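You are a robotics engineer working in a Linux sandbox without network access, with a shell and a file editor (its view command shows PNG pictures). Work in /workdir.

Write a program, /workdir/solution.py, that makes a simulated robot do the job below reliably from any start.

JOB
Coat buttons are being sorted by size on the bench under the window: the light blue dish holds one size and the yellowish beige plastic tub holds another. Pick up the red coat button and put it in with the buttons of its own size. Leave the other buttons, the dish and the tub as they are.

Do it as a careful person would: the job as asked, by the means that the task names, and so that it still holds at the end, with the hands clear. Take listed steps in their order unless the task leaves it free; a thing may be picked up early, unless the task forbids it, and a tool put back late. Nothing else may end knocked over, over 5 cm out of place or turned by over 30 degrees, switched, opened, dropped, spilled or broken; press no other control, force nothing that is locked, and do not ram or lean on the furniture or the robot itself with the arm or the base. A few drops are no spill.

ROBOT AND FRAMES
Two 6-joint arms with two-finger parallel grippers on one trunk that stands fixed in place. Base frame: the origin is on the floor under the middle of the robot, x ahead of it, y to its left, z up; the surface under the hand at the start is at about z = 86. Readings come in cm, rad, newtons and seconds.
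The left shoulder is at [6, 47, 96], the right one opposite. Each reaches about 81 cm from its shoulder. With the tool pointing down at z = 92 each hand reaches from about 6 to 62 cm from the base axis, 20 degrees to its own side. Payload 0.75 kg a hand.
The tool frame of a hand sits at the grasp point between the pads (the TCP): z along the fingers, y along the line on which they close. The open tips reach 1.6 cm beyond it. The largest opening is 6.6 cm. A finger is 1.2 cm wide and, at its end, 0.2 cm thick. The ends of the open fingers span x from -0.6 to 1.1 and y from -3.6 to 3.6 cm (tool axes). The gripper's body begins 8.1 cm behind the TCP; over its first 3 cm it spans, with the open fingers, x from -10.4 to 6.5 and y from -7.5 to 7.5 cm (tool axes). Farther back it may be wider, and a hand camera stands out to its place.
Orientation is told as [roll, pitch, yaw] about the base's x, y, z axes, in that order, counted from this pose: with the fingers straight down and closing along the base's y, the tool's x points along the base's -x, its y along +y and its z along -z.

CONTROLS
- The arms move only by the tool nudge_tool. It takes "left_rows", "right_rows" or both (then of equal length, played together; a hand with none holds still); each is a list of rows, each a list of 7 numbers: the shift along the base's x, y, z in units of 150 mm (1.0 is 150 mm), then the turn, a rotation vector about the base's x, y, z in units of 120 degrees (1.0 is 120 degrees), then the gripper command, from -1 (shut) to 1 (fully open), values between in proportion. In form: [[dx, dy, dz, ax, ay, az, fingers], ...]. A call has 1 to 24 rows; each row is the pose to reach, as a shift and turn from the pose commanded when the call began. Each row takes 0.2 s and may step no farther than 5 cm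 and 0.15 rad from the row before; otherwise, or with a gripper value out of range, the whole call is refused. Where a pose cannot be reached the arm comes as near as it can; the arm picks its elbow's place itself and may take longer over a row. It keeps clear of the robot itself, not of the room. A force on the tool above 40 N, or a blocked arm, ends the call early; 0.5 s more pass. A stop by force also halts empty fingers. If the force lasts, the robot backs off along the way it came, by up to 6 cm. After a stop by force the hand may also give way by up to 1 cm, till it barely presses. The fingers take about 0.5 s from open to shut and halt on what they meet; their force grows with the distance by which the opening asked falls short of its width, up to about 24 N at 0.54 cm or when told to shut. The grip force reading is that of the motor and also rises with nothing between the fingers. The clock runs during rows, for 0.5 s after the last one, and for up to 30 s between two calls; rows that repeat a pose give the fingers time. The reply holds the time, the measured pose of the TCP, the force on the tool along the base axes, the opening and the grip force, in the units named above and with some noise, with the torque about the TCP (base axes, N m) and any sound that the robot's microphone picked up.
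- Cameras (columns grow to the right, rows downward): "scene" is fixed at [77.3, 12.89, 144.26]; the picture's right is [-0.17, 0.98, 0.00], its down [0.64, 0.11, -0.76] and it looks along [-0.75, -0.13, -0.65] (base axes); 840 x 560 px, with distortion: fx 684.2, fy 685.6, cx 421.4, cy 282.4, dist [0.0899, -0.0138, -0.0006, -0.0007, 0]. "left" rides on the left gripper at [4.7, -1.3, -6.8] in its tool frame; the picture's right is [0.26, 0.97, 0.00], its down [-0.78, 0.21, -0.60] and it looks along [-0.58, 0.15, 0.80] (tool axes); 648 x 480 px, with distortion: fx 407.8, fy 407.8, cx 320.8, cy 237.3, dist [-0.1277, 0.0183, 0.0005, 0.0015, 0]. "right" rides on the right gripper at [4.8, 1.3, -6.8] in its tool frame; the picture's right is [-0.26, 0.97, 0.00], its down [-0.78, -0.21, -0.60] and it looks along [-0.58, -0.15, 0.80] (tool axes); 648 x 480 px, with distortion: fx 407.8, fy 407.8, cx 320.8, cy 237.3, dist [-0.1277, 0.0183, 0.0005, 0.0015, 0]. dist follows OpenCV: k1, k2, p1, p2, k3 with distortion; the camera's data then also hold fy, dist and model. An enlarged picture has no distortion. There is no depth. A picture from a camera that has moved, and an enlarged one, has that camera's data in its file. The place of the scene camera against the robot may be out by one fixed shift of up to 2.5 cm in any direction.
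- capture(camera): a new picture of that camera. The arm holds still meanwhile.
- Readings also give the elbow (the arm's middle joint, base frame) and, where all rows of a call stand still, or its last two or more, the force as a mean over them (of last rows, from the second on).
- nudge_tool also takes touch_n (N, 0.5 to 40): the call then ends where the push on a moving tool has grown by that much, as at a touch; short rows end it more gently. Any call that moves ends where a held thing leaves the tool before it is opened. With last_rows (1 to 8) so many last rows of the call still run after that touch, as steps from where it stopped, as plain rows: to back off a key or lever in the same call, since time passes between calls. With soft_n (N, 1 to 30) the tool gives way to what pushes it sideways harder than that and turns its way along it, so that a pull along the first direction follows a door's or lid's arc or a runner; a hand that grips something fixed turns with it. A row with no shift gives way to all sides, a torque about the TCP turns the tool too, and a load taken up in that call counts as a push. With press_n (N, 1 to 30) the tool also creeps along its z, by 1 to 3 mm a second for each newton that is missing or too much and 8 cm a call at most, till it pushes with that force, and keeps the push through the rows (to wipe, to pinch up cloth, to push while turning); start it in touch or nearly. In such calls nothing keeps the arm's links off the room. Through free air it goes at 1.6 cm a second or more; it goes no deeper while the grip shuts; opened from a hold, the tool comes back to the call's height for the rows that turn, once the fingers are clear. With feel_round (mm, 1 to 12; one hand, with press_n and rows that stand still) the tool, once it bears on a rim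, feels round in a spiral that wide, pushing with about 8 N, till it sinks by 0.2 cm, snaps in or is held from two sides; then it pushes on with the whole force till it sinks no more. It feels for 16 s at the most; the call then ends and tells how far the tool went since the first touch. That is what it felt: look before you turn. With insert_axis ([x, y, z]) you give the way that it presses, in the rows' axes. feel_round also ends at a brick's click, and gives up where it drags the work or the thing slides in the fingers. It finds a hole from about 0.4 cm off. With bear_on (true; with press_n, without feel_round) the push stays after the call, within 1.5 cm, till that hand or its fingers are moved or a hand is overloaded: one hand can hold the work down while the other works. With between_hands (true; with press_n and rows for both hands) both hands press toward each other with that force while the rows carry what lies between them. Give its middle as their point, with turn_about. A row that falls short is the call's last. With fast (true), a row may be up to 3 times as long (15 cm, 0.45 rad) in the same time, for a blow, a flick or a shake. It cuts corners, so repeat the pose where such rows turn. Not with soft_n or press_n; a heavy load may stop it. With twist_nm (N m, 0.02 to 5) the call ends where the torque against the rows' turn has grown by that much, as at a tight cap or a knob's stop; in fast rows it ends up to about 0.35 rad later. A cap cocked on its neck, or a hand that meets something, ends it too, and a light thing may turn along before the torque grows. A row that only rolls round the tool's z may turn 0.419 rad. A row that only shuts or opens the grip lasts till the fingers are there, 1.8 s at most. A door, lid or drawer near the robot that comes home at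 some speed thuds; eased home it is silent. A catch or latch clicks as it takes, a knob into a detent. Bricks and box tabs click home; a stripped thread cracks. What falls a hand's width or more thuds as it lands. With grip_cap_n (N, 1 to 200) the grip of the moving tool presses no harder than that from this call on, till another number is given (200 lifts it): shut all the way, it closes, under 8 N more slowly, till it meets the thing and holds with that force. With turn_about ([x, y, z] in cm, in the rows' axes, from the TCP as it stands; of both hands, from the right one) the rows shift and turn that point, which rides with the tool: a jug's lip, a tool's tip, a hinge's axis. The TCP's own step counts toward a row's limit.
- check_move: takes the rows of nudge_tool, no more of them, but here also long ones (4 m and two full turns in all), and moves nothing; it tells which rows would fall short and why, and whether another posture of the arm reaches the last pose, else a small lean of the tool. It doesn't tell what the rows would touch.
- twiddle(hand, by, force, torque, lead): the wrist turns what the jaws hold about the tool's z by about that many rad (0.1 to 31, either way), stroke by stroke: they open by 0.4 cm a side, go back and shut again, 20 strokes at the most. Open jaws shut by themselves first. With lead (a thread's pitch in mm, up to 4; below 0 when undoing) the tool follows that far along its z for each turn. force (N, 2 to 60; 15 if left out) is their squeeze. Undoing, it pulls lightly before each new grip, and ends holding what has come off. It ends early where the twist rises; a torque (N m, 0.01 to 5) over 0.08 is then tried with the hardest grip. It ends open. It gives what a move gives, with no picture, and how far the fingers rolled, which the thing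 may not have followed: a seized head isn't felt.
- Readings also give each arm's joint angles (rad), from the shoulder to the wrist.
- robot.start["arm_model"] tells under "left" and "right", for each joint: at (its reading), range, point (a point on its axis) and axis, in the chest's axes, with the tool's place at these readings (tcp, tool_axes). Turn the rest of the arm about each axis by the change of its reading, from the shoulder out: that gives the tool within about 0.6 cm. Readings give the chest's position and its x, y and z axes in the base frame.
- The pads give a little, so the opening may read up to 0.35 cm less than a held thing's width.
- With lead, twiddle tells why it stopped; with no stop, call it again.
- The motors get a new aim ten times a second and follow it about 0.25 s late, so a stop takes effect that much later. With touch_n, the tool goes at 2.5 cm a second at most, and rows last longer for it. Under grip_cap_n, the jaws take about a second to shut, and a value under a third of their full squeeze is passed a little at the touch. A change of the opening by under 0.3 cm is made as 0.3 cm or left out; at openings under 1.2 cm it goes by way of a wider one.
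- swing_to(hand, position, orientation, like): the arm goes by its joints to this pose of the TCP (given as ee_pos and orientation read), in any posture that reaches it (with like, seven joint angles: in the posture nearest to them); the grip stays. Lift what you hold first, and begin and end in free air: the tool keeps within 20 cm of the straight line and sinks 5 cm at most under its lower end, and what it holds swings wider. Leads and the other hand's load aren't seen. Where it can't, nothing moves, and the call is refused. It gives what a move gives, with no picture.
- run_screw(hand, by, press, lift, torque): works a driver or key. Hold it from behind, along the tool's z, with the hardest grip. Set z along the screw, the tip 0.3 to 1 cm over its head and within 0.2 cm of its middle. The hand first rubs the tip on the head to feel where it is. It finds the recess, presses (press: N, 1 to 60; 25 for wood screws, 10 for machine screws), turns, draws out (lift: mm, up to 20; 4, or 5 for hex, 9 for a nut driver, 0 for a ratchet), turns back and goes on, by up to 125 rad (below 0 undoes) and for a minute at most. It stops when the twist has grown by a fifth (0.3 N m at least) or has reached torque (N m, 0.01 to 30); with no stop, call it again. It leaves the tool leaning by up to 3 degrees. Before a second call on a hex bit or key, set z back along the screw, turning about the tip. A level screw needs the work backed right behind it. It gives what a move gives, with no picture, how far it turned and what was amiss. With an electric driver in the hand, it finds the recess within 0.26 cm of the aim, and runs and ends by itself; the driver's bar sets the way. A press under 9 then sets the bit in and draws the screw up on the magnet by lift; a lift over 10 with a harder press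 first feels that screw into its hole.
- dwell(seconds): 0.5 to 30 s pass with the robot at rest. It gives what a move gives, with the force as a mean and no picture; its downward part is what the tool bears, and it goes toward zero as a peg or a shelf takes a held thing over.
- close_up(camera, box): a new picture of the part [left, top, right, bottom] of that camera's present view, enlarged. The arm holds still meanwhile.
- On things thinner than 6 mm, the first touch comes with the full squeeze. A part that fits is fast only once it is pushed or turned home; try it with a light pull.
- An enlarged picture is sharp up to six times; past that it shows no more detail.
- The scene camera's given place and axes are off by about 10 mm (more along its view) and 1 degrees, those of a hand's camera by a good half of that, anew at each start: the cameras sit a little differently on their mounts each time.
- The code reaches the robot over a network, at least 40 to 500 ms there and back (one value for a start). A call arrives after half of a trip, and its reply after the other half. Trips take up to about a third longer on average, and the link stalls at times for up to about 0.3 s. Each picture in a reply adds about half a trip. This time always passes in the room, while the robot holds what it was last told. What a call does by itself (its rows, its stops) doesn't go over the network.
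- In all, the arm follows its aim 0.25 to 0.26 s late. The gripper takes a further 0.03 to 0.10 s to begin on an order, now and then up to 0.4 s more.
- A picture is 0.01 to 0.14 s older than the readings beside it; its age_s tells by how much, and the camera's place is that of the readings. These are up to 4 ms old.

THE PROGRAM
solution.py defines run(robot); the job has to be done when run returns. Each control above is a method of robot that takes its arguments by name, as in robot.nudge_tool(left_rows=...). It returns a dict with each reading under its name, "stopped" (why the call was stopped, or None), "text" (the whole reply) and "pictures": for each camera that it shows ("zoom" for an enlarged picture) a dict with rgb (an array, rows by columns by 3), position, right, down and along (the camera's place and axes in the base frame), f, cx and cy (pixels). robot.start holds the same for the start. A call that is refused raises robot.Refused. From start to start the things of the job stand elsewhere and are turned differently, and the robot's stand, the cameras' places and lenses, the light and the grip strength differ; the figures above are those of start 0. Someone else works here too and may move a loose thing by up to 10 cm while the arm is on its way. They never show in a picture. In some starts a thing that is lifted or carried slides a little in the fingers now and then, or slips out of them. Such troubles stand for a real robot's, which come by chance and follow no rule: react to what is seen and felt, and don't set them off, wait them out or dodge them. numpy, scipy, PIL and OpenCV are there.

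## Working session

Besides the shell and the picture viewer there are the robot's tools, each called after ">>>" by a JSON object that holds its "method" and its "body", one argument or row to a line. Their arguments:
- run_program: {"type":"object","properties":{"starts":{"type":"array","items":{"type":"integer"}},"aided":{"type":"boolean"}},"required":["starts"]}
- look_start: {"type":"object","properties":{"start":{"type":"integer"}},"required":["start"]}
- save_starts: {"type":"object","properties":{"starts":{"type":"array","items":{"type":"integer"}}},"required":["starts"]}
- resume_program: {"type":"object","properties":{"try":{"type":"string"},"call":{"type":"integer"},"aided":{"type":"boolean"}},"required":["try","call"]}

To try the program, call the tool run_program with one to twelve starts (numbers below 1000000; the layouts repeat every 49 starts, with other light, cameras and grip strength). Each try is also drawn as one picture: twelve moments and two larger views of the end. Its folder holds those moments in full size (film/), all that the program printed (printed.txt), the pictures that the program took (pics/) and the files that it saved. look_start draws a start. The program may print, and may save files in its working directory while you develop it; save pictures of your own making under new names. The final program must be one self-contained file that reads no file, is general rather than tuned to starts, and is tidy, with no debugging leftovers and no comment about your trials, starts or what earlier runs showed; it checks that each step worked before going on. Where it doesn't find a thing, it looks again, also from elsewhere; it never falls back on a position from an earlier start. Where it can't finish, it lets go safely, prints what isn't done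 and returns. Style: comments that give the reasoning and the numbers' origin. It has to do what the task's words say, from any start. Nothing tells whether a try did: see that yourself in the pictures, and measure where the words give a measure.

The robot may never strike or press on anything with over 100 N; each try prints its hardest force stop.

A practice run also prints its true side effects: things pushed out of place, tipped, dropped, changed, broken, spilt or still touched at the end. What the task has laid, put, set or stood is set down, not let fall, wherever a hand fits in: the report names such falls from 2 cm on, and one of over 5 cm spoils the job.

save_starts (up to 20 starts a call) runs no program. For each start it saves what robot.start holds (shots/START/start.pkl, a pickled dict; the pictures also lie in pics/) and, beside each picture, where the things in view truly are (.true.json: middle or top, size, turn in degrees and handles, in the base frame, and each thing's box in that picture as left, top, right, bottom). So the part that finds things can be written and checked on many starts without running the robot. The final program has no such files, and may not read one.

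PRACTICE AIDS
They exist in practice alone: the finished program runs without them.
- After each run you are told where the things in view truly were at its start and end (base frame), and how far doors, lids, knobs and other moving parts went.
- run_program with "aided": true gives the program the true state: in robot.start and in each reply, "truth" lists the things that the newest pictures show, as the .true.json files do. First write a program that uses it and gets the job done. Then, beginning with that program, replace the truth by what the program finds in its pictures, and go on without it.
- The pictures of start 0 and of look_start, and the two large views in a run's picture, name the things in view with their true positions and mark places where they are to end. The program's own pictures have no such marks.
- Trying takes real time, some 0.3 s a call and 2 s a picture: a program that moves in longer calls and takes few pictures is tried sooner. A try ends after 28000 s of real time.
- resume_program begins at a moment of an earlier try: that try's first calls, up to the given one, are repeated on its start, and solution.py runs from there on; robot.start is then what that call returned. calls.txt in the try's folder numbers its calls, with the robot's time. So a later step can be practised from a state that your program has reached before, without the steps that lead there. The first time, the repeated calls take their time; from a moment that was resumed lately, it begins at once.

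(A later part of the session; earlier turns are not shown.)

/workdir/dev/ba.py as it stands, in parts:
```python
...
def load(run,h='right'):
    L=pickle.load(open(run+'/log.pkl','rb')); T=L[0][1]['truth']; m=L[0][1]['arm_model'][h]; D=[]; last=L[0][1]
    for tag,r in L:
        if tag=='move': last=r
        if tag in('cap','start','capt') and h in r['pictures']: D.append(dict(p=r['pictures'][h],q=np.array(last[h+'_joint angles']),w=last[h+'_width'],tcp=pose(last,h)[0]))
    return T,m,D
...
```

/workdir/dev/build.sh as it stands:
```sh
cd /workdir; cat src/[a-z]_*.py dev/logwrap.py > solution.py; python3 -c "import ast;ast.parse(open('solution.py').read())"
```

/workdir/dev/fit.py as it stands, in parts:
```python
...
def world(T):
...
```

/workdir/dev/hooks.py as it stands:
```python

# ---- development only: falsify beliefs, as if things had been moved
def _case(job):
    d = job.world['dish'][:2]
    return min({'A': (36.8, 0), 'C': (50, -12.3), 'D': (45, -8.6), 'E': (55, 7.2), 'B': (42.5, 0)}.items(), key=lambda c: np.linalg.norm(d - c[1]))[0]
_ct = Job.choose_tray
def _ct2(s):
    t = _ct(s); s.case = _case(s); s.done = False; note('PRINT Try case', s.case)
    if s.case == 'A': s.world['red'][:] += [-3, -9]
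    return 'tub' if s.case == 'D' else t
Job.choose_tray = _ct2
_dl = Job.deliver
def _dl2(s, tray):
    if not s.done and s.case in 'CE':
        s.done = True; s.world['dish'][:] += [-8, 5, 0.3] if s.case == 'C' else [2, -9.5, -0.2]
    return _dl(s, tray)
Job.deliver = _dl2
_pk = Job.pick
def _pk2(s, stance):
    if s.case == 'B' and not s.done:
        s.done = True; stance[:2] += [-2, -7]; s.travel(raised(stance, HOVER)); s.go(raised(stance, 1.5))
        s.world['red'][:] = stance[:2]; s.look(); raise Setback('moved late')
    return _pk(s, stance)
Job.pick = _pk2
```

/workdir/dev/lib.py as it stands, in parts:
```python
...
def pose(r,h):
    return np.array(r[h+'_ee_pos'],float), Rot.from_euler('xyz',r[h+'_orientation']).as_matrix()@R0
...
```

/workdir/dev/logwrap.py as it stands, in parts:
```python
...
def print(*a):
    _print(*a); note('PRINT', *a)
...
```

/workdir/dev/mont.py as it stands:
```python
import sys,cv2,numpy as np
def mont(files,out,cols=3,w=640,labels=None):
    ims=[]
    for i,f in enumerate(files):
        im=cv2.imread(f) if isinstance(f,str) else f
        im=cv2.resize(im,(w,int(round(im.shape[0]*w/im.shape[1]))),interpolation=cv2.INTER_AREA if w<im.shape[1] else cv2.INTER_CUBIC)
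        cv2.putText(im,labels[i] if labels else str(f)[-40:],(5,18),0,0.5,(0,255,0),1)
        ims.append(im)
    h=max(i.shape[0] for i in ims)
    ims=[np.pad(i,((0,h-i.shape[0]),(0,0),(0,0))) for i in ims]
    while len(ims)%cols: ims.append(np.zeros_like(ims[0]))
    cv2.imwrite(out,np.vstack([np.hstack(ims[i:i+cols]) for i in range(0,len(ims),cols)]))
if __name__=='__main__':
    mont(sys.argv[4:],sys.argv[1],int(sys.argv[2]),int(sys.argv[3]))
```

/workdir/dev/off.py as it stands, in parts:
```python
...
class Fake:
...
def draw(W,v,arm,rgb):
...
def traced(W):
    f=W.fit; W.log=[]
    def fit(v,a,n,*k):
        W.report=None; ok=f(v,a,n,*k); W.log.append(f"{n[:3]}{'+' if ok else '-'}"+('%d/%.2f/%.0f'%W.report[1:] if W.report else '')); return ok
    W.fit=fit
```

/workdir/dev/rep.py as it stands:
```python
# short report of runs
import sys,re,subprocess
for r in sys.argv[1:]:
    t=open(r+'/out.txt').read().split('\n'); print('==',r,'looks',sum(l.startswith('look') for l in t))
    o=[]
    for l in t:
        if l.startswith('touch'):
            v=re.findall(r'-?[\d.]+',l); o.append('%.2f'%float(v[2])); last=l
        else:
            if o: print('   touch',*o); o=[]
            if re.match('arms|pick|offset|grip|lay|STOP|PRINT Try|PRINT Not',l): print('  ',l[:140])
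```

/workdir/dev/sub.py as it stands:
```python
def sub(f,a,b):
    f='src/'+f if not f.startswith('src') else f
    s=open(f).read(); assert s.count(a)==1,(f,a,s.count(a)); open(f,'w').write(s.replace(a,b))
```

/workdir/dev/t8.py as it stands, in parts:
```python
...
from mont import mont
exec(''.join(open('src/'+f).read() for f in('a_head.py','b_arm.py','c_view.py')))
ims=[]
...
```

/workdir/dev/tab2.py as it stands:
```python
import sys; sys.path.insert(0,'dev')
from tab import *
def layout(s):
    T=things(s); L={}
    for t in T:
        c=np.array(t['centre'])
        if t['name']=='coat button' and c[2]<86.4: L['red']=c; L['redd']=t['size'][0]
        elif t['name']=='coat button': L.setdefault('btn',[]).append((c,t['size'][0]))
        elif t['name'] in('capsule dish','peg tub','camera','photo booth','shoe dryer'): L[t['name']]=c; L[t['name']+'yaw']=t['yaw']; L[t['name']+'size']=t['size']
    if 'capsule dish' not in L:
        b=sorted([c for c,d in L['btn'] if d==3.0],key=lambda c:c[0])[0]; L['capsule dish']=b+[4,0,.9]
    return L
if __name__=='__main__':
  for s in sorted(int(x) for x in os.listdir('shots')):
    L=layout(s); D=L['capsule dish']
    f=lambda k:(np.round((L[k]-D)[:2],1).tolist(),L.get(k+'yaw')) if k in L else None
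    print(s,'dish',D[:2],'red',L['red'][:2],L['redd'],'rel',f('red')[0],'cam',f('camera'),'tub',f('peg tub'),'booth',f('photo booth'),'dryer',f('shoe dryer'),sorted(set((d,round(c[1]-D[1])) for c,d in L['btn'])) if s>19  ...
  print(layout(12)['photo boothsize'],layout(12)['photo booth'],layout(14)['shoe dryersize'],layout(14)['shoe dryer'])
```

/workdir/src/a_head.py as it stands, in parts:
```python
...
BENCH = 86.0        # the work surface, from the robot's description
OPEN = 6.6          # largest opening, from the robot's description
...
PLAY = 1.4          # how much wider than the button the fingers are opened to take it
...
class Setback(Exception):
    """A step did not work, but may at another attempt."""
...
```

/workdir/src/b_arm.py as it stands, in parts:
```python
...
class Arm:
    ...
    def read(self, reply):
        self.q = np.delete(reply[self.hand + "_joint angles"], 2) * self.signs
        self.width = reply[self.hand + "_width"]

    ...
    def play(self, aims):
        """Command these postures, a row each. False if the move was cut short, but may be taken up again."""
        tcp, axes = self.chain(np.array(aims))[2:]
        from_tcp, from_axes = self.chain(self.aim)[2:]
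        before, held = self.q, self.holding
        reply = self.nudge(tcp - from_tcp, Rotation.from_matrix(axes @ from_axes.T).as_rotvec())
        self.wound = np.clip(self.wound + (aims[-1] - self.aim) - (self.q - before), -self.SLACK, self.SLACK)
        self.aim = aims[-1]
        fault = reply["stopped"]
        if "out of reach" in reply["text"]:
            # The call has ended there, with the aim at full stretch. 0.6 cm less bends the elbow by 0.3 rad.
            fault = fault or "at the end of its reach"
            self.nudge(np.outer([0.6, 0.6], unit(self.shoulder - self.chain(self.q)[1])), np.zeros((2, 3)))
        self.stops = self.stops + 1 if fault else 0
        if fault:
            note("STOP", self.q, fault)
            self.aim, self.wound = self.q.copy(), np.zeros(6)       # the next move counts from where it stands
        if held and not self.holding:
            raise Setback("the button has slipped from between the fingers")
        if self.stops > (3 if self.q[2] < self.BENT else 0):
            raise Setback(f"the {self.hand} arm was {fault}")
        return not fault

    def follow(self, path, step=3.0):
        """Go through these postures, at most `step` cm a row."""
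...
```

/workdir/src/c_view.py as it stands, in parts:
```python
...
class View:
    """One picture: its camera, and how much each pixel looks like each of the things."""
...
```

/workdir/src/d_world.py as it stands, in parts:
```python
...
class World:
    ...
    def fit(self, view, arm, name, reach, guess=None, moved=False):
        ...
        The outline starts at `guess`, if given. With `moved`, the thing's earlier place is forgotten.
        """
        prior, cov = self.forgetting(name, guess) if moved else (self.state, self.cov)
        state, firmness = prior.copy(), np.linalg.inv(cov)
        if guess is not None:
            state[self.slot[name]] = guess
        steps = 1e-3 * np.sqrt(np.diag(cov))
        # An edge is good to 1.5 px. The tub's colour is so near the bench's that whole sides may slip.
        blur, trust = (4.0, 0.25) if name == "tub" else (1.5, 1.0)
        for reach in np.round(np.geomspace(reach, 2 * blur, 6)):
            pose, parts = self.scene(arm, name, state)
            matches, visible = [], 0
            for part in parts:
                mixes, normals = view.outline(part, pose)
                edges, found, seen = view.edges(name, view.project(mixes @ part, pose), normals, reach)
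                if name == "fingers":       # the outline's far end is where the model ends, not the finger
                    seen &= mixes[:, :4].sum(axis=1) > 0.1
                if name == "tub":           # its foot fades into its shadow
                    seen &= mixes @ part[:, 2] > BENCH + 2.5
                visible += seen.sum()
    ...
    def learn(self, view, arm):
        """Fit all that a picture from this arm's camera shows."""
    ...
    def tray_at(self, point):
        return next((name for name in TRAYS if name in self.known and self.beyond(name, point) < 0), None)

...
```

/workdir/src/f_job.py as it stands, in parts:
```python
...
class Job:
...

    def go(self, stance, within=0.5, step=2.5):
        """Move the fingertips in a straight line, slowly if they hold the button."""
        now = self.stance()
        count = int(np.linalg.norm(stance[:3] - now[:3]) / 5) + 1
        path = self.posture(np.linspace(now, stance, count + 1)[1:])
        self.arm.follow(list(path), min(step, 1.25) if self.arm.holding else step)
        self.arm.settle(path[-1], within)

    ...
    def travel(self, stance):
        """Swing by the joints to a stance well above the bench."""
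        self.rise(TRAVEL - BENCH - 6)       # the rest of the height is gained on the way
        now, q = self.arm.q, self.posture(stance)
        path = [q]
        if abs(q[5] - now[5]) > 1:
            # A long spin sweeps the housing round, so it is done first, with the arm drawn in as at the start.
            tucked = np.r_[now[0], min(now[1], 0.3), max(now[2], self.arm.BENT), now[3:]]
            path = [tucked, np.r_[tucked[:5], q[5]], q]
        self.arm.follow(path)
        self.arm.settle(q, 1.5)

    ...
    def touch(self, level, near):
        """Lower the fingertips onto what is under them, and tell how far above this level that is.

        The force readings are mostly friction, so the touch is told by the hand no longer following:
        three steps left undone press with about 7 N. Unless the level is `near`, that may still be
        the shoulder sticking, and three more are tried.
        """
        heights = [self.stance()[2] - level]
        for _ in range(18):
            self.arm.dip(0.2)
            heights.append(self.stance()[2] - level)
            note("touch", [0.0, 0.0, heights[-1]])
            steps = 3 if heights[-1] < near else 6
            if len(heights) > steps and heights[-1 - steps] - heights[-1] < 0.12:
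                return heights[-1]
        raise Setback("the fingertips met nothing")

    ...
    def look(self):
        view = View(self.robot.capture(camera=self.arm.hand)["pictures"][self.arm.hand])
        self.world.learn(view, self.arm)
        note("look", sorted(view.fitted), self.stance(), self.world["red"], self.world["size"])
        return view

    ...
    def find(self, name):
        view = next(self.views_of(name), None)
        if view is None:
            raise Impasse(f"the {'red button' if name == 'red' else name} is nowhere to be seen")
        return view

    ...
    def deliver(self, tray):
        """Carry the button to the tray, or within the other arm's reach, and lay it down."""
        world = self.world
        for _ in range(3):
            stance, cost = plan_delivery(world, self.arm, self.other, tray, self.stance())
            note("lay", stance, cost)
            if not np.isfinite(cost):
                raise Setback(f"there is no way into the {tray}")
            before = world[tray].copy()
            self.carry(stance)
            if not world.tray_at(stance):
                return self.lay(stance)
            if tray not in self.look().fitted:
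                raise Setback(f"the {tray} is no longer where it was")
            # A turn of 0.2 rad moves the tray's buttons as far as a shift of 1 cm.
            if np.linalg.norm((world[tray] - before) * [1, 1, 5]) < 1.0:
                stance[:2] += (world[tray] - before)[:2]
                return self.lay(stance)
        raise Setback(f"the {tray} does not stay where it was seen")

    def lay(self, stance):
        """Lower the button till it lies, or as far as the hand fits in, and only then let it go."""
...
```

>>> {"method": "run_program", "body": {
  "starts": [49,67,52,70,50]
}}

```text
start 49: the program ran to its end; ended at 124 s after 64 calls; force stops 0; side effects: coat button was let fall 3 cm into its place; picture: runs/019_start49/film.png
truly, at the start (base frame, cm): coat button middle [29.2, 9.1, 86.2], turned 1.0 degrees; capsule dish top [36.8, 0.0, 86.3], turned 0.0 degrees; camera shutter button middle [37.8, 18.0, 103.6], slid to -0.0 (shut 0.0, open 0.2); camera power switch middle [45.3, 18.0, 103.9], turned to -7.0 degrees (shut -7.0, open 7.0); camera middle [41.8, 17.0, 94.6], turned -180.0 degrees; camera lens cap middle [42.1, 24.4, 99.2], turned to 0.0 degrees (shut 0.0, open 110.0); coat button middle [32.8, 0.0, 86.6], turned 0.0 degrees; capsule dish middle [36.8, 0.0, 87.5], turned 0.0 degrees; coat button middle [40.8, 0.0, 86.6], turned 0.0 degrees; coat button middle [32.8, -24.0, 86.6], turned 0.0 degrees; peg tub middle [36.8, -24.0, 88.5], turned 0.0 degrees; coat button middle [40.8, -24.0, 86.6], turned 0.0 degrees
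truly, at the end (base frame, cm): coat button middle [36.0, 3.5, 86.6], turned 16.0 degrees; capsule dish top [36.9, -0.1, 86.3], turned 0.0 degrees; camera shutter button middle [37.8, 18.0, 103.6], slid to -0.0 (shut 0.0, open 0.2); camera power switch middle [45.3, 18.0, 103.9], turned to -7.0 degrees (shut -7.0, open 7.0); camera middle [41.8, 17.0, 94.6], turned -180.0 degrees; coat button middle [32.9, -0.1, 86.6], turned 0.0 degrees; capsule dish middle [36.9, -0.1, 87.5], turned 0.0 degrees; camera lens cap middle [42.1, 24.4, 99.2], turned to 0.0 degrees (shut 0.0, open 110.0); coat button middle [40.9, -0.1, 86.6], turned 0.0 degrees; peg tub middle [36.8, -24.0, 88.5], turned 0.0 degrees; coat button middle [32.8, -24.0, 86.6], turned 0.0 degrees
truly, parts that move: camera shutter button slides from 0 (shut) to 2 (open) mm: -0 at the start, -0 to -0 on the way, -0 at the end; camera power switch turns from -7 (shut) to 7 (open) degrees: -7 at the start, -7 to -7 on the way, -7 at the end; camera lens cap turns from 0 (shut) to 110 (open) degrees: 0 at the start, 0 to 0 on the way, 0 at the end; shoe dryer lid turns from 0 (shut) to 80 (open) degrees: -0 at the start, -0 to -0 on the way, -0 at the end
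The red button is 2.9 cm across; 3.0 cm in the dish, 2.2 cm in the tub
Trying again: the button has slipped from between the fingers.
The red button lies in the dish.

start 67: the program ran to its end; ended at 600 s after 295 calls; force stops 0; side effects: none; picture: runs/019_start67/film.png
truly, at the start (base frame, cm): coat button middle [33.7, -8.8, 86.2], turned 143.0 degrees; capsule dish top [50.0, -12.3, 86.3], turned 0.0 degrees; camera shutter button middle [51.0, 5.7, 103.6], slid to -0.0 (shut 0.0, open 0.2); camera middle [55.0, 4.7, 94.6], turned -180.0 degrees; camera lens cap middle [55.3, 12.1, 99.2], turned to 0.0 degrees (shut 0.0, open 110.0); camera power switch middle [58.5, 5.7, 103.9], turned to -7.0 degrees (shut -7.0, open 7.0); coat button middle [46.0, -36.3, 86.6], turned 0.0 degrees; coat button middle [46.0, -12.3, 86.6], turned 0.0 degrees; peg tub middle [50.0, -36.3, 88.5], turned 0.0 degrees; capsule dish middle [50.0, -12.3, 87.5], turned 0.0 degrees; shoe dryer air dial middle [31.0, -51.5, 89.7], turned to 0.0 degrees (shut 0.0, open 90.0); coat button middle [54.0, -36.3, 86.6], turned 0.0 degrees; coat button middle [54.0, -12.3, 86.6], turned 0.0 degrees; shoe dryer lid middle [47.9, -60.0, 102.8], turned to -0.0 degrees (shut 0.0, open 80.0); shoe dryer middle [48.0, -60.0, 89.5], turned -90.0 degrees
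truly, at the end (base frame, cm): coat button middle [48.6, -20.8, 86.2], turned -109.0 degrees; capsule dish top [48.9, -12.3, 86.3], turned 17.0 degrees; peg tub middle [50.0, -36.3, 88.5], turned 0.0 degrees; coat button middle [46.0, -36.3, 86.6], turned 0.0 degrees; coat button middle [45.1, -13.1, 86.6], turned 18.0 degrees; capsule dish middle [48.9, -12.3, 87.5], turned 17.0 degrees; coat button middle [54.0, -36.3, 86.6], turned 0.0 degrees; coat button middle [52.8, -11.5, 86.6], turned 15.0 degrees; camera shutter button middle [51.0, 5.7, 103.6], slid to -0.0 (shut 0.0, open 0.2); camera middle [55.0, 4.7, 94.6], turned -180.0 degrees; camera power switch middle [58.5, 5.7, 103.9], turned to -7.0 degrees (shut -7.0, open 7.0); shoe dryer lid middle [47.9, -60.0, 102.8], turned to -0.0 degrees (shut 0.0, open 80.0); shoe dryer middle [48.0, -60.0, 89.5], turned -90.0 degrees; camera lens cap middle [55.3, 12.1, 99.2], turned to 0.0 degrees (shut 0.0, open 110.0)
truly, parts that move: camera shutter button slides from 0 (shut) to 2 (open) mm: -0 at the start, -0 to -0 on the way, -0 at the end; camera lens cap turns from 0 (shut) to 110 (open) degrees: 0 at the start, 0 to 0 on the way, 0 at the end; camera power switch turns from -7 (shut) to 7 (open) degrees: -7 at the start, -7 to -7 on the way, -7 at the end; shoe dryer air dial turns from 0 (shut) to 90 (open) degrees: 0 at the start, 0 to 0 on the way, 0 at the end; shoe dryer lid turns from 0 (shut) to 80 (open) degrees: -0 at the start, -0 to -0 on the way, -0 at the end
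The red button is 2.9 cm across; 2.9 cm in the dish, 2.1 cm in the tub
Trying again: the dish is no longer where it was.
Trying again: the right arm was stopped in row 8 (right hand): the held thing left the tool; the commanded pose is now the measured one.
Trying again: the button has slipped from between the fingers.
Trying again: the red button is no longer where it was.
Trying again: the red button is no longer where it was.
Trying again: the red button is no longer where it was.
Trying again: the red button is no longer where it was.
Trying again: the red button is no longer where it was.
Trying again: the red button is no longer where it was.
Trying again: the red button is no longer where it was.
Not done: the red button is not with its own size, as too many attempts failed.

start 52: the program ran to its end; ended at 103 s after 61 calls; force stops 0; side effects: none; picture: runs/019_start52/film.png
truly, at the start (base frame, cm): coat button middle [36.1, 7.5, 86.2], turned -145.0 degrees; capsule dish top [45.0, -8.6, 86.3], turned 0.0 degrees; camera shutter button middle [46.0, 9.4, 103.6], slid to -0.0 (shut 0.0, open 0.2); camera middle [50.0, 8.4, 94.6], turned -180.0 degrees; camera lens cap middle [50.3, 15.8, 99.2], turned to 0.0 degrees (shut 0.0, open 110.0); camera power switch middle [53.5, 9.4, 103.9], turned to -7.0 degrees (shut -7.0, open 7.0); coat button middle [41.0, -8.6, 86.6], turned 0.0 degrees; capsule dish middle [45.0, -8.6, 87.5], turned 0.0 degrees; coat button middle [49.0, -8.6, 86.6], turned 0.0 degrees; peg tub middle [45.0, -32.6, 88.5], turned 0.0 degrees; photo booth light switch middle [26.1, 46.4, 89.1], turned to -7.0 degrees (shut -7.0, open 7.0); photo booth turntable middle [50.1, 40.0, 89.9], turned to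 -0.1 degrees (shut 0.0, open 360.0); photo booth middle [48.3, 40.0, 107.6], turned -90.0 degrees
truly, at the end (base frame, cm): coat button middle [45.0, -32.3, 86.6], turned 166.0 degrees; capsule dish top [45.0, -8.6, 86.3], turned 0.0 degrees; peg tub middle [45.1, -32.1, 88.5], turned 0.0 degrees; coat button middle [41.1, -32.2, 86.6], turned 0.0 degrees; coat button middle [49.1, -32.2, 86.6], turned 0.0 degrees; capsule dish middle [45.0, -8.6, 87.5], turned 0.0 degrees; coat button middle [49.0, -8.6, 86.6], turned 0.0 degrees; photo booth light switch middle [26.1, 46.4, 89.1], turned to -7.0 degrees (shut -7.0, open 7.0)
truly, parts that move: camera shutter button slides from 0 (shut) to 2 (open) mm: -0 at the start, -0 to -0 on the way, -0 at the end; camera lens cap turns from 0 (shut) to 110 (open) degrees: 0 at the start, 0 to 0 on the way, 0 at the end; camera power switch turns from -7 (shut) to 7 (open) degrees: -7 at the start, -7 to -7 on the way, -7 at the end; photo booth light switch turns from -7 (shut) to 7 (open) degrees: -7 at the start, -7 to -7 on the way, -7 at the end; photo booth turntable turns from 0 (shut) to 360 (open) degrees: -0.1 at the start, -0.1 to -0.1 on the way, -0.1 at the end
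The red button is 2.9 cm across; 3.0 cm in the dish, 2.2 cm in the tub
The red button lies in the tub.

start 70: the program ran to its end; ended at 178 s after 104 calls; force stops 0; side effects: none; picture: runs/019_start70/film.png
truly, at the start (base frame, cm): coat button middle [38.6, 12.1, 86.2], turned 169.0 degrees; capsule dish top [55.0, 7.2, 86.3], turned 0.0 degrees; camera shutter button middle [56.0, 25.2, 103.6], slid to -0.0 (shut 0.0, open 0.2); coat button middle [51.0, -16.8, 86.6], turned 0.0 degrees; camera middle [60.0, 24.2, 94.6], turned 180.0 degrees; coat button middle [51.0, 7.2, 86.6], turned 0.0 degrees; camera power switch middle [63.5, 25.2, 103.9], turned to -7.0 degrees (shut -7.0, open 7.0); peg tub middle [55.0, -16.8, 88.5], turned 0.0 degrees; camera lens cap middle [60.3, 31.6, 99.2], turned to 0.0 degrees (shut 0.0, open 110.0); capsule dish middle [55.0, 7.2, 87.5], turned 0.0 degrees; coat button middle [59.0, -16.8, 86.6], turned 0.0 degrees; coat button middle [59.0, 7.2, 86.6], turned 0.0 degrees
truly, at the end (base frame, cm): coat button middle [53.5, 10.4, 86.6], turned 137.0 degrees; capsule dish top [53.3, 10.5, 86.3], turned -22.0 degrees; camera shutter button middle [56.0, 25.2, 103.6], slid to -0.0 (shut 0.0, open 0.2); camera power switch middle [63.5, 25.2, 103.9], turned to -7.0 degrees (shut -7.0, open 7.0); camera middle [60.0, 24.2, 94.6], turned 180.0 degrees; camera lens cap middle [60.3, 31.6, 99.2], turned to 0.0 degrees (shut 0.0, open 110.0); capsule dish middle [53.3, 10.5, 87.5], turned -22.0 degrees; coat button middle [49.7, 11.0, 86.6], turned -19.0 degrees; coat button middle [57.2, 8.7, 86.6], turned -20.0 degrees; peg tub middle [55.0, -16.8, 88.5], turned 0.0 degrees; coat button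 middle [51.0, -16.8, 86.6], turned 0.0 degrees; coat button middle [59.0, -16.8, 86.6], turned 0.0 degrees
truly, parts that move: camera shutter button slides from 0 (shut) to 2 (open) mm: -0 at the start, -0 to -0 on the way, -0 at the end; camera power switch turns from -7 (shut) to 7 (open) degrees: -7 at the start, -7 to -7 on the way, -7 at the end; camera lens cap turns from 0 (shut) to 110 (open) degrees: 0 at the start, 0 to 0 on the way, 0 at the end; shoe dryer lid turns from 0 (shut) to 80 (open) degrees: -0 at the start, -0 to -0 on the way, -0 at the end
The red button is 2.9 cm across; 2.9 cm in the dish, 2.1 cm in the tub
Trying again: the dish is no longer where it was.
The red button lies in the dish.

start 50: the program ran to its end; ended at 158 s after 100 calls; force stops 0; side effects: none; picture: runs/019_start50/film.png
truly, at the start (base frame, cm): coat button middle [34.5, 14.7, 86.2], turned -76.0 degrees; capsule dish top [42.5, 0.0, 86.3], turned 0.0 degrees; camera shutter button middle [43.5, 18.0, 103.6], slid to -0.0 (shut 0.0, open 0.2); coat button middle [38.5, 0.0, 86.6], turned 0.0 degrees; camera lens cap middle [47.8, 24.4, 99.2], turned to 0.0 degrees (shut 0.0, open 110.0); camera middle [47.5, 17.0, 94.6], turned 180.0 degrees; camera power switch middle [51.0, 18.0, 103.9], turned to -7.0 degrees (shut -7.0, open 7.0); capsule dish middle [42.5, 0.0, 87.5], turned 0.0 degrees; coat button middle [38.5, -24.0, 86.6], turned 0.0 degrees; coat button middle [46.5, 0.0, 86.6], turned 0.0 degrees; peg tub middle [42.5, -24.0, 88.5], turned 0.0 degrees; coat button middle [46.5, -24.0, 86.6], turned 0.0 degrees; shoe dryer air dial middle [36.0, -46.5, 89.7], turned to 0.0 degrees (shut 0.0, open 90.0)
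truly, at the end (base frame, cm): coat button middle [43.0, -0.5, 86.6], turned -78.0 degrees; capsule dish top [42.8, 0.1, 86.3], turned -1.0 degrees; camera shutter button middle [43.5, 18.0, 103.6], slid to -0.0 (shut 0.0, open 0.2); camera power switch middle [51.0, 18.0, 103.9], turned to -7.0 degrees (shut -7.0, open 7.0); capsule dish middle [42.8, 0.1, 87.5], turned -1.0 degrees; coat button middle [38.9, 0.0, 86.6], turned -1.0 degrees; coat button middle [46.8, 0.0, 86.6], turned -1.0 degrees; camera middle [47.5, 17.0, 94.6], turned 180.0 degrees; peg tub middle [42.5, -24.0, 88.5], turned 0.0 degrees; camera lens cap middle [47.8, 24.4, 99.2], turned to 0.0 degrees (shut 0.0, open 110.0); coat button middle [46.5, -24.0, 86.6], turned 0.0 degrees; coat button middle [38.5, -24.0, 86.6], turned 0.0 degrees
truly, parts that move: camera shutter button slides from 0 (shut) to 2 (open) mm: -0 at the start, -0 to -0 on the way, -0 at the end; camera lens cap turns from 0 (shut) to 110 (open) degrees: 0 at the start, 0 to 0 on the way, 0 at the end; camera power switch turns from -7 (shut) to 7 (open) degrees: -7 at the start, -7 to -7 on the way, -7 at the end; shoe dryer air dial turns from 0 (shut) to 90 (open) degrees: 0 at the start, 0 to 0 on the way, 0 at the end; shoe dryer lid turns from 0 (shut) to 80 (open) degrees: -0 at the start, -0 to -0 on the way, -0 at the end
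The red button is 2.9 cm across; 2.9 cm in the dish, 2.1 cm in the tub
Trying again: moved late.
Trying again: the button has slipped from between the fingers.
The red button lies in the dish.
```

```bash
cd /workdir && python3 dev/rep.py runs/019_start49 runs/019_start50 runs/019_start70 | cut -c1-120; sed -n '/^lay/,$p' runs/019_start67/out.txt | grep -v "^touch\|option\|total" | cut -c1-130 | head -75
```

```text
== runs/019_start49 looks 14
   PRINT Try case A
   pick right [28.55  9.44 86.    0.39  0.42]
   touch 0.25 0.07 0.07 0.02 0.01
   offset 0.06 0.19 0.01
   grip 2.73
   lay [36.31  0.12 86.4   0.7   0.35] 0.42
   STOP [ 1.04  0.47  1.4  -0.17  0.95 -2.74] stopped in row 13 (right hand): the held thing left the tool; the commande
   PRINT Trying again: the button has slipped from between the fingers.
== runs/019_start50 looks 18
   PRINT Try case B
   pick right [32.85 16.57 86.    0.97  0.56]
   PRINT Trying again: moved late.
   pick right [32.75 16.28 86.    0.87  0.56]
   touch 0.12 0.13 0.13 0.22
   offset 0.2 0.23 0.22
   PRINT Trying again: the button has slipped from between the fingers.
   pick right [33.48 15.17 86.    0.75  0.56]
   touch 0.31 0.01 -0.04 -0.10 -0.08
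   offset 0.32 0.07 -0.08
   grip 2.71
   lay [41.86  0.66 86.4   0.63  0.38] 0.39
   touch 0.83 0.60 0.46 0.35 0.17 0.17 0.10 0.10
== runs/019_start70 looks 18
   PRINT Try case E
   pick left [38.3  13.29 86.   -0.51  0.31]
   touch 0.39 0.37 0.13 0.03 0.03 0.03
   offset 0.08 -0.08 0.03
   grip 2.74
   lay [57.23 -1.66 86.4  -0.56  0.63] 7.62
   PRINT Trying again: the dish is no longer where it was.
   touch 1.65 0.19 0.24 0.20 0.20
   pick left [43.94  5.02 86.    0.16  0.45]
   touch 0.43 0.22 0.15 0.07 0.07 0.09
   offset 0.28 -0.02 0.09
   grip 2.74
   lay [53.63 10.52 86.4  -0.35  0.31] 0.
   touch 0.61 0.31 0.29 0.26 0.20
lay [40.21 -5.54 86.4   0.58  0.31] 0.
   call 48
      anew dish [ 40.   -13.5    0.61] 0.169147
      anew tub [ 40.   -25.5   -0.87] 1.2054864e-16
   fits right fin+102/0.87/0 dis- tub-
look ['fingers'] [39.6  -5.86 90.54  0.58  0.32] [31.86 -7.53] [2.78]
PRINT Trying again: the dish is no longer where it was.
STOP [ 0.69  0.39  1.65 -0.24  0.77 -2.7 ] stopped in row 8 (right hand): the held thing left the tool; the commanded pose is now 
PRINT Trying again: the right arm was stopped in row 8 (right hand): the held thing left the tool; the commanded pose is now the m
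PRINT Trying again: the button has slipped from between the fingers.
   call 57
      anew dish [ 47.5  -10.5    0.35] 0.36477703
      anew tub [37.   41.   -1.57] 4.440892e-16
      anew red [ 46.95 -18.93] 0.98
   fits right fin+155/0.75/0 dis- dis- dis+109/0.94/0 tub- red- red- red+26/1.00/0
look ['dish', 'fingers', 'red'] [ 34.13  -9.94 111.25   0.68   0.5 ] [ 47.04 -19.01] [2.78]
   call 59
   fits right fin+155/0.99/0 dis+209/1.00/2 tub+62/0.85/0 red+26/1.00/2
look ['dish', 'fingers', 'red', 'tub'] [ 44.27 -19.15 111.61   0.4    0.49] [ 47.06 -19.1 ] [2.79]
pick right [ 47.06 -19.1   86.     1.4    0.35]
   call 64
      anew dish [44.5  -8.5  -1.22] 0.060479607
   fits right fin+155/1.00/0 dis-105/0.64/0 tub+100/0.99/1 red+50/1.00/1
look ['fingers', 'red', 'tub'] [ 46.1  -23.01  97.43   1.39   0.34] [ 47.04 -19.21] [2.79]
   call 67
      anew dish [ 47.   -10.     0.35] 0.08649393
      anew tub [ 56.5 -35.5   0. ] 0.006688963
   fits right fin+142/1.00/0 dis-179/0.55/1 tub- red+74/1.00/1
look ['fingers', 'red'] [ 46.54 -20.86  90.96   1.4    0.35] [ 47.06 -19.18] [2.8]
   call 71
      anew dish [ 47.   -10.     0.35] 0.09589041
      anew tub [ 46.5  -41.    -1.22] 8.326673e-17
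   fits right fin+142/0.93/0 dis-109/0.38/2 tub- red+98/0.89/1
look ['fingers', 'red'] [ 46.92 -19.52  87.4    1.39   0.35] [ 47.08 -19.15] [2.8]
   call 82
      anew dish [ 47.   -10.     0.35] 0.05783866
      anew tub [ 44.   -42.5   -1.05] 1.05471186e-16
      anew red [ 47.17 -19.05] 0.99
   fits right fin+142/0.85/0 dis-80/0.23/1 tub- red-122/0.73/1 red-122/0.73/1 red-122/0.73/1
look ['fingers'] [ 46.93 -19.24  85.92   1.39   0.34] [ 47.08 -19.14] [2.8]
PRINT Trying again: the red button is no longer where it was.
   call 91
      anew red [ 47.14 -19.31] 0.99
   fits right fin+155/0.96/0 dis+158/0.82/1 tub+89/0.98/0 red-26/0.46/1 red-26/0.46/1 red+26/1.00/0
look ['dish', 'fingers', 'red', 'tub'] [ 47.57 -22.8  111.55   0.1    0.51] [ 47.15 -19.32] [2.8]
pick right [ 47.15 -19.32  86.     1.39   0.31]
   call 96
      anew dish [46.5  -9.5   0.44] 0.05067905
   fits right fin+155/1.00/0 dis-94/0.71/0 tub+131/0.98/0 red+50/1.00/2
look ['fingers', 'red', 'tub'] [ 46.21 -23.38  97.55   1.38   0.31] [ 47.13 -19.29] [2.8]
   call 99
      anew dish [ 47.   -10.     0.35] 0.09651978
      anew tub [ 53.5  -38.    -1.22] 0.011454879
   fits right fin+142/1.00/0 dis-177/0.56/1 tub- red+72/1.00/1
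look ['fingers', 'red'] [ 46.62 -20.82  91.05   1.4    0.31] [ 47.15 -19.26] [2.8]
   call 103
      anew dish [44.5  -9.   -1.22] 0.09714694
      anew tub [ 47.   -41.5   -0.87] 8.326673e-17
   fits right fin+142/0.93/0 dis-105/0.35/1 tub- red+98/0.85/1
look ['fingers', 'red'] [ 47.08 -19.54  87.48   1.39   0.31] [ 47.15 -19.22] [2.8]
   call 117
      anew dish [ 46.   -10.5    0.35] 0.05783866
      anew tub [ 46.   -42.5   -0.87] 1.05471186e-16
      anew red [ 47.24 -19.03] 0.98
   fits right fin+142/0.86/0 dis- tub- red-119/0.72/1 red-119/0.72/1 red-119/0.71/1
look ['fingers'] [ 47.33 -19.25  85.91   1.39   0.31] [ 47.15 -19.22] [2.8]
PRINT Trying again: the red button is no longer where it was.
   call 127
   fits right fin+155/0.97/0 dis+161/0.82/1 tub+74/0.97/0 red+26/1.00/0
look ['dish', 'fingers', 'red', 'tub'] [ 47.53 -22.88 111.19   0.09   0.49] [ 47.16 -19.21] [2.8]
pick right [ 47.16 -19.21  86.     1.39   0.31]
   call 133
      anew dish [ 47.   -10.     0.35] 0.064586475
   fits right fin+155/1.00/0 dis-106/0.72/0 tub+122/0.99/1 red+50/1.00/1
look ['fingers', 'red', 'tub'] [ 46.52 -22.9   97.65   1.39   0.31] [ 47.14 -19.21] [2.8]
```

View /workdir/runs/019_start67/film.png

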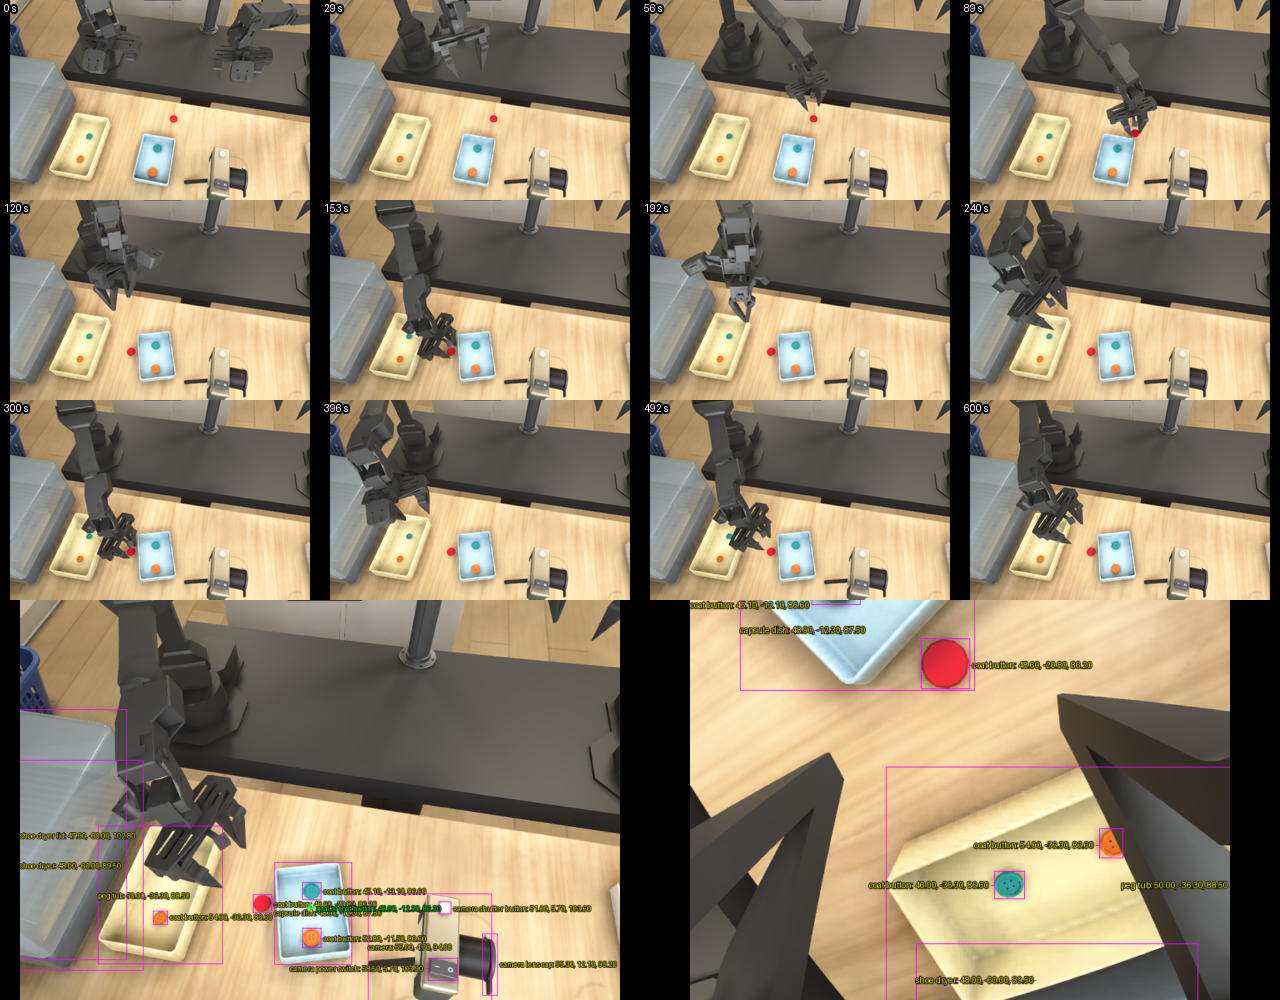

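```bash
cd /workdir && python3 - <<'E'
exec(open('dev/sub.py').read())
sub('d_world.py','''        blur, trust = (4.0, 0.25) if name == "tub" else (1.5, 1.0)
''','''        blur, trust = (4.0, 0.25) if name == "tub" else (1.5, 1.0)
        if name != "fingers":       # from close by, it shows that the shapes are only good to 0.8 mm
            blur = max(blur, 0.08 * view.focus[0] / (view.pose[0][2] - BENCH))
''')
sub('b_arm.py','''        if held and not self.holding:
            raise Setback("the button has slipped from between the fingers")
''','''        if held and (not self.holding or "left the tool" in (fault or "")):
            self.grip = max(self.width, PLAY)
            raise Setback("the button has slipped from between the fingers")
''')
sub('f_job.py','''        three steps left undone press with about 7 N. Unless the level is `near`, that may still be
        the shoulder sticking, and three more are tried.
''','''        three steps left undone press with about 7 N. Unless it has followed before and the level is
        `near`, that may still be the shoulder sticking, and three more are tried.
''')
sub('f_job.py','''            steps = 3 if heights[-1] < near else 6
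''','''            steps = 3 if heights[-1] < min(near, heights[0] - 0.15) else 6
''')
sub('f_job.py','''        world = self.world
        for _ in range(3):
            stance, cost = plan_delivery''','''        world, searched = self.world, False
        for _ in range(5):
            stance, cost = plan_delivery''')
sub('f_job.py','''            if not world.tray_at(stance):
                return self.lay(stance)
            if tray not in self.look().fitted:
                raise Setback(f"the {tray} is no longer where it was")
            # A turn of 0.2 rad moves the tray's buttons as far as a shift of 1 cm.
            if np.linalg.norm((world[tray] - before) * [1, 1, 5]) < 1.0:
''','''            if tray not in self.look().fitted and world.tray_at(stance) and not searched:
                self.find(tray)     # it may have been moved, and this low the camera sees little
                searched = True
            # A turn of 0.2 rad moves the tray's buttons as far as a shift of 1 cm.
            elif np.linalg.norm((world[tray] - before) * [1, 1, 5]) < 1.0:
''')
sub('f_job.py','''        self.arm.follow(path)
''','''        self.arm.follow(path, self.pace(3.0))
''')
sub('f_job.py','''    def go(self, stance, within=0.5, step=2.5):
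        """Move the fingertips in a straight line, slowly if they hold the button."""
''','''    def pace(self, step):
        """The length of a row: no more than 6 cm a second with the button in hand."""
        return min(step, 1.25) if self.arm.holding else step

    def go(self, stance, within=0.5, step=2.5):
        """Move the fingertips in a straight line."""
''')
sub('f_job.py','''min(step, 1.25) if self.arm.holding else step)
        self.arm.settle''','''self.pace(step))
        self.arm.settle''')
E
cat > dev/t19.py <<'E'
# replay all pictures of runs, and print the fits of the close-ups
exec(open('dev/off.py').read())
def note(*a): pass
for r in sys.argv[1:]:
    L=pickle.load(open(r+'/log.pkl','rb')); J=Job(Fake(L[0][2])); W=J.world; traced(W); out=[]
    for i,(name,kw,rep) in enumerate(L[:120]):
        if name=='nudge_tool':
            a=J.arms[list(kw)[0][:-5]]; a.read(rep); a.grip=(list(kw.values())[0][-1][6]+1)/2*OPEN
        if name=='capture':
            h=kw['camera']; v=View(rep['pictures'][h]); W.log.clear(); W.learn(v,J.arms[h])
            if v.pose[0][2]<101: out.append(' '.join(x for x in W.log if len(x)>5 and x[:3]!='fin'))
    print(r[5:],' | '.join(out))
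E
python3 dev/t19.py runs/019_start67 runs/019_start50 runs/018_start2 runs/018_start31 runs/017_start68 runs/016_start53 runs/018_start0
```

```text
019_start67 red+74/1.00/1 | red+98/1.00/0 | red+122/1.00/1 | dis+27/1.00/0 | dis-179/0.55/1 red+74/1.00/1 | dis-109/0.38/2 red+98/0.99/1 | dis-81/0.22/1 red+122/0.95/1 | dis-177/0.56/1 red+72/1.00/1 | dis-106/0.35/1 red+98/1.00/1 | red+118/0.96/1
019_start50 red+31/0.90/1 | red+74/1.00/8 | red+98/1.00/6 | red+116/1.00/4 | dis+23/0.96/2 red+74/1.00/0 | red+98/1.00/3 | red+122/1.00/2 | dis+184/1.00/9
018_start2 dis+73/0.89/4 red+72/1.00/1 | dis+20/0.85/3 red+98/1.00/1 | red+107/1.00/1 | red+98/1.00/1 | red+104/1.00/1 | dis+207/0.99/2
018_start31 red+72/1.00/5 | red+98/1.00/3 | red+110/1.00/2 | dis+179/0.99/3
017_start68 red+72/1.00/11 | red+98/1.00/10 | red+120/1.00/7 | red+98/1.00/2 | red+122/1.00/2 | dis+207/1.00/4
016_start53 dis+42/0.98/1 red+74/1.00/2 | red+96/1.00/1 | red+120/1.00/1 | dis+224/1.00/1 | red+72/1.00/0 | red+98/1.00/0 | red+122/1.00/0 | dis+221/1.00/2
018_start0 red+98/1.00/1 | red+113/1.00/1 | dis+220/1.00/2
```

```bash
cd /workdir && cat > dev/t20.py <<'E'
exec(open('dev/off.py').read())
def note(*a): pass
r=sys.argv[1]; at=[int(x) for x in sys.argv[2:]]; ims=[]
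L=pickle.load(open(r+'/log.pkl','rb')); J=Job(Fake(L[0][2])); W=J.world
for i,(name,kw,rep) in enumerate(L[:max(at)+1]):
    if name=='nudge_tool':
        a=J.arms[list(kw)[0][:-5]]; a.read(rep); a.grip=(list(kw.values())[0][-1][6]+1)/2*OPEN
    if name=='capture':
        h=kw['camera']; v=View(rep['pictures'][h]); W.learn(v,J.arms[h])
        if i in at: ims.append(draw(W,v,J.arms[h],rep['pictures'][h]['rgb']))
mont(ims,'dev/m1.png',3,480,[str(i) for i in at])
E
python3 dev/t20.py runs/019_start67 48 67 82
```

```text
(no output)
```

View /workdir/dev/m1.png

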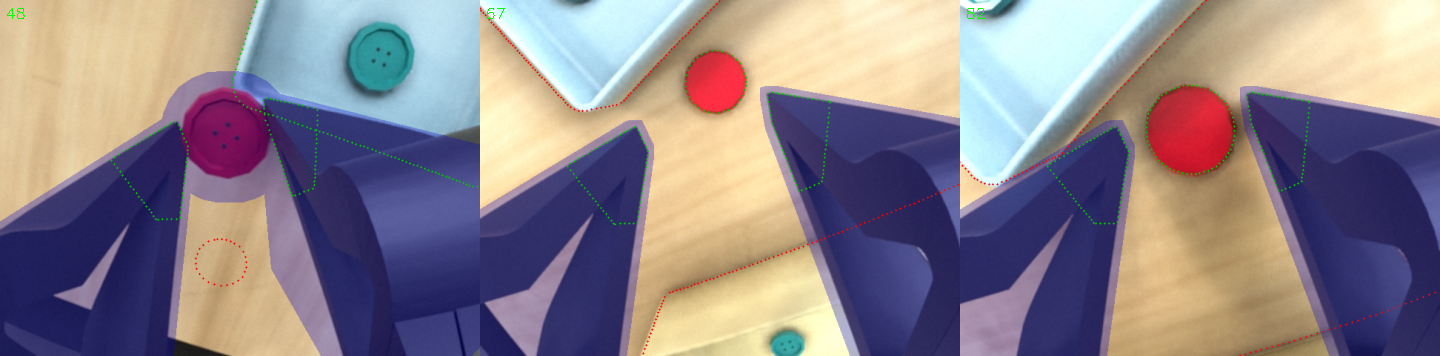

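```bash
cd /workdir && bash dev/build.sh; cat dev/hooks.py >> solution.py
```

```text
(no output)
```

>>> {"method": "run_program", "body": {
  "starts": [67,70]
}}

```text
start 67: the program ran to its end; ended at 151 s after 80 calls; force stops 0; side effects: button is still touched; button was dropped, not set down; coat button was let fall 24 cm into its place; picture: runs/020_start67/film.png
truly, at the start (base frame, cm): coat button middle [33.7, -8.8, 86.2], turned 143.0 degrees; capsule dish top [50.0, -12.3, 86.3], turned 0.0 degrees; camera shutter button middle [51.0, 5.7, 103.6], slid to -0.0 (shut 0.0, open 0.2); camera middle [55.0, 4.7, 94.6], turned -180.0 degrees; camera lens cap middle [55.3, 12.1, 99.2], turned to 0.0 degrees (shut 0.0, open 110.0); camera power switch middle [58.5, 5.7, 103.9], turned to -7.0 degrees (shut -7.0, open 7.0); coat button middle [46.0, -36.3, 86.6], turned 0.0 degrees; coat button middle [46.0, -12.3, 86.6], turned 0.0 degrees; peg tub middle [50.0, -36.3, 88.5], turned 0.0 degrees; capsule dish middle [50.0, -12.3, 87.5], turned 0.0 degrees; shoe dryer air dial middle [31.0, -51.5, 89.7], turned to 0.0 degrees (shut 0.0, open 90.0); coat button middle [54.0, -36.3, 86.6], turned 0.0 degrees; coat button middle [54.0, -12.3, 86.6], turned 0.0 degrees; shoe dryer lid middle [47.9, -60.0, 102.8], turned to -0.0 degrees (shut 0.0, open 80.0); shoe dryer middle [48.0, -60.0, 89.5], turned -90.0 degrees
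truly, at the end (base frame, cm): coat button middle [14.9, -5.4, 83.5], turned -102.0 degrees; capsule dish top [50.0, -12.3, 86.3], turned 0.0 degrees; camera shutter button middle [51.0, 5.7, 103.6], slid to -0.0 (shut 0.0, open 0.2); camera middle [55.0, 4.7, 94.6], turned -180.0 degrees; camera power switch middle [58.5, 5.7, 103.9], turned to -7.0 degrees (shut -7.0, open 7.0); camera lens cap middle [55.3, 12.1, 99.2], turned to 0.0 degrees (shut 0.0, open 110.0); coat button middle [46.0, -12.3, 86.6], turned 0.0 degrees; capsule dish middle [50.0, -12.3, 87.5], turned 0.0 degrees; coat button middle [54.0, -12.3, 86.6], turned 0.0 degrees
truly, parts that move: camera shutter button slides from 0 (shut) to 2 (open) mm: -0 at the start, -0 to -0 on the way, -0 at the end; camera lens cap turns from 0 (shut) to 110 (open) degrees: 0 at the start, 0 to 0 on the way, 0 at the end; camera power switch turns from -7 (shut) to 7 (open) degrees: -7 at the start, -7 to -7 on the way, -7 at the end; shoe dryer air dial turns from 0 (shut) to 90 (open) degrees: 0 at the start, 0 to 0 on the way, 0 at the end; shoe dryer lid turns from 0 (shut) to 80 (open) degrees: -0 at the start, -0 to -0 on the way, -0 at the end
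The red button is 2.9 cm across; 2.9 cm in the dish, 2.1 cm in the tub
Trying again: the button has slipped from between the fingers.
Not done: the red button is not with its own size, as the red button is nowhere to be seen.

start 70: the program ran to its end; ended at 186 s after 102 calls; force stops 0; side effects: none; picture: runs/020_start70/film.png
truly, at the start (base frame, cm): coat button middle [38.6, 12.1, 86.2], turned 169.0 degrees; capsule dish top [55.0, 7.2, 86.3], turned 0.0 degrees; camera shutter button middle [56.0, 25.2, 103.6], slid to -0.0 (shut 0.0, open 0.2); coat button middle [51.0, -16.8, 86.6], turned 0.0 degrees; camera middle [60.0, 24.2, 94.6], turned 180.0 degrees; coat button middle [51.0, 7.2, 86.6], turned 0.0 degrees; camera power switch middle [63.5, 25.2, 103.9], turned to -7.0 degrees (shut -7.0, open 7.0); peg tub middle [55.0, -16.8, 88.5], turned 0.0 degrees; camera lens cap middle [60.3, 31.6, 99.2], turned to 0.0 degrees (shut 0.0, open 110.0); capsule dish middle [55.0, 7.2, 87.5], turned 0.0 degrees; coat button middle [59.0, -16.8, 86.6], turned 0.0 degrees; coat button middle [59.0, 7.2, 86.6], turned 0.0 degrees
truly, at the end (base frame, cm): coat button middle [40.1, 24.7, 86.2], turned -174.0 degrees; capsule dish top [55.0, 7.2, 86.3], turned 0.0 degrees; camera shutter button middle [56.0, 25.2, 103.6], slid to -0.0 (shut 0.0, open 0.2); camera middle [60.0, 24.2, 94.6], turned 180.0 degrees; camera lens cap middle [60.3, 31.6, 99.2], turned to 0.0 degrees (shut 0.0, open 110.0); coat button middle [51.0, 7.2, 86.6], turned 0.0 degrees; camera power switch middle [63.5, 25.2, 103.9], turned to -7.0 degrees (shut -7.0, open 7.0); capsule dish middle [55.0, 7.2, 87.5], turned 0.0 degrees; coat button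 middle [59.0, 7.2, 86.6], turned 0.0 degrees; photo booth turntable middle [60.0, 60.0, 89.9], turned to -0.0 degrees (shut 0.0, open 360.0)
truly, parts that move: camera shutter button slides from 0 (shut) to 2 (open) mm: -0 at the start, -0 to -0 on the way, -0 at the end; camera power switch turns from -7 (shut) to 7 (open) degrees: -7 at the start, -7 to -7 on the way, -7 at the end; camera lens cap turns from 0 (shut) to 110 (open) degrees: 0 at the start, 0 to 0 on the way, 0 at the end; shoe dryer lid turns from 0 (shut) to 80 (open) degrees: -0 at the start, -0 to -0 on the way, -0 at the end; shoe dryer air dial turns from 0 (shut) to 90 (open) degrees: 0 at the start, 0 to 0 on the way, 0 at the end; photo booth turntable turns from 0 (shut) to 360 (open) degrees: -0 at the start, -0 to -0 on the way, -0 at the end
The red button is 2.9 cm across; 2.9 cm in the dish, 2.1 cm in the tub
Not done: the red button is not with its own size, as the dish is nowhere to be seen.
```

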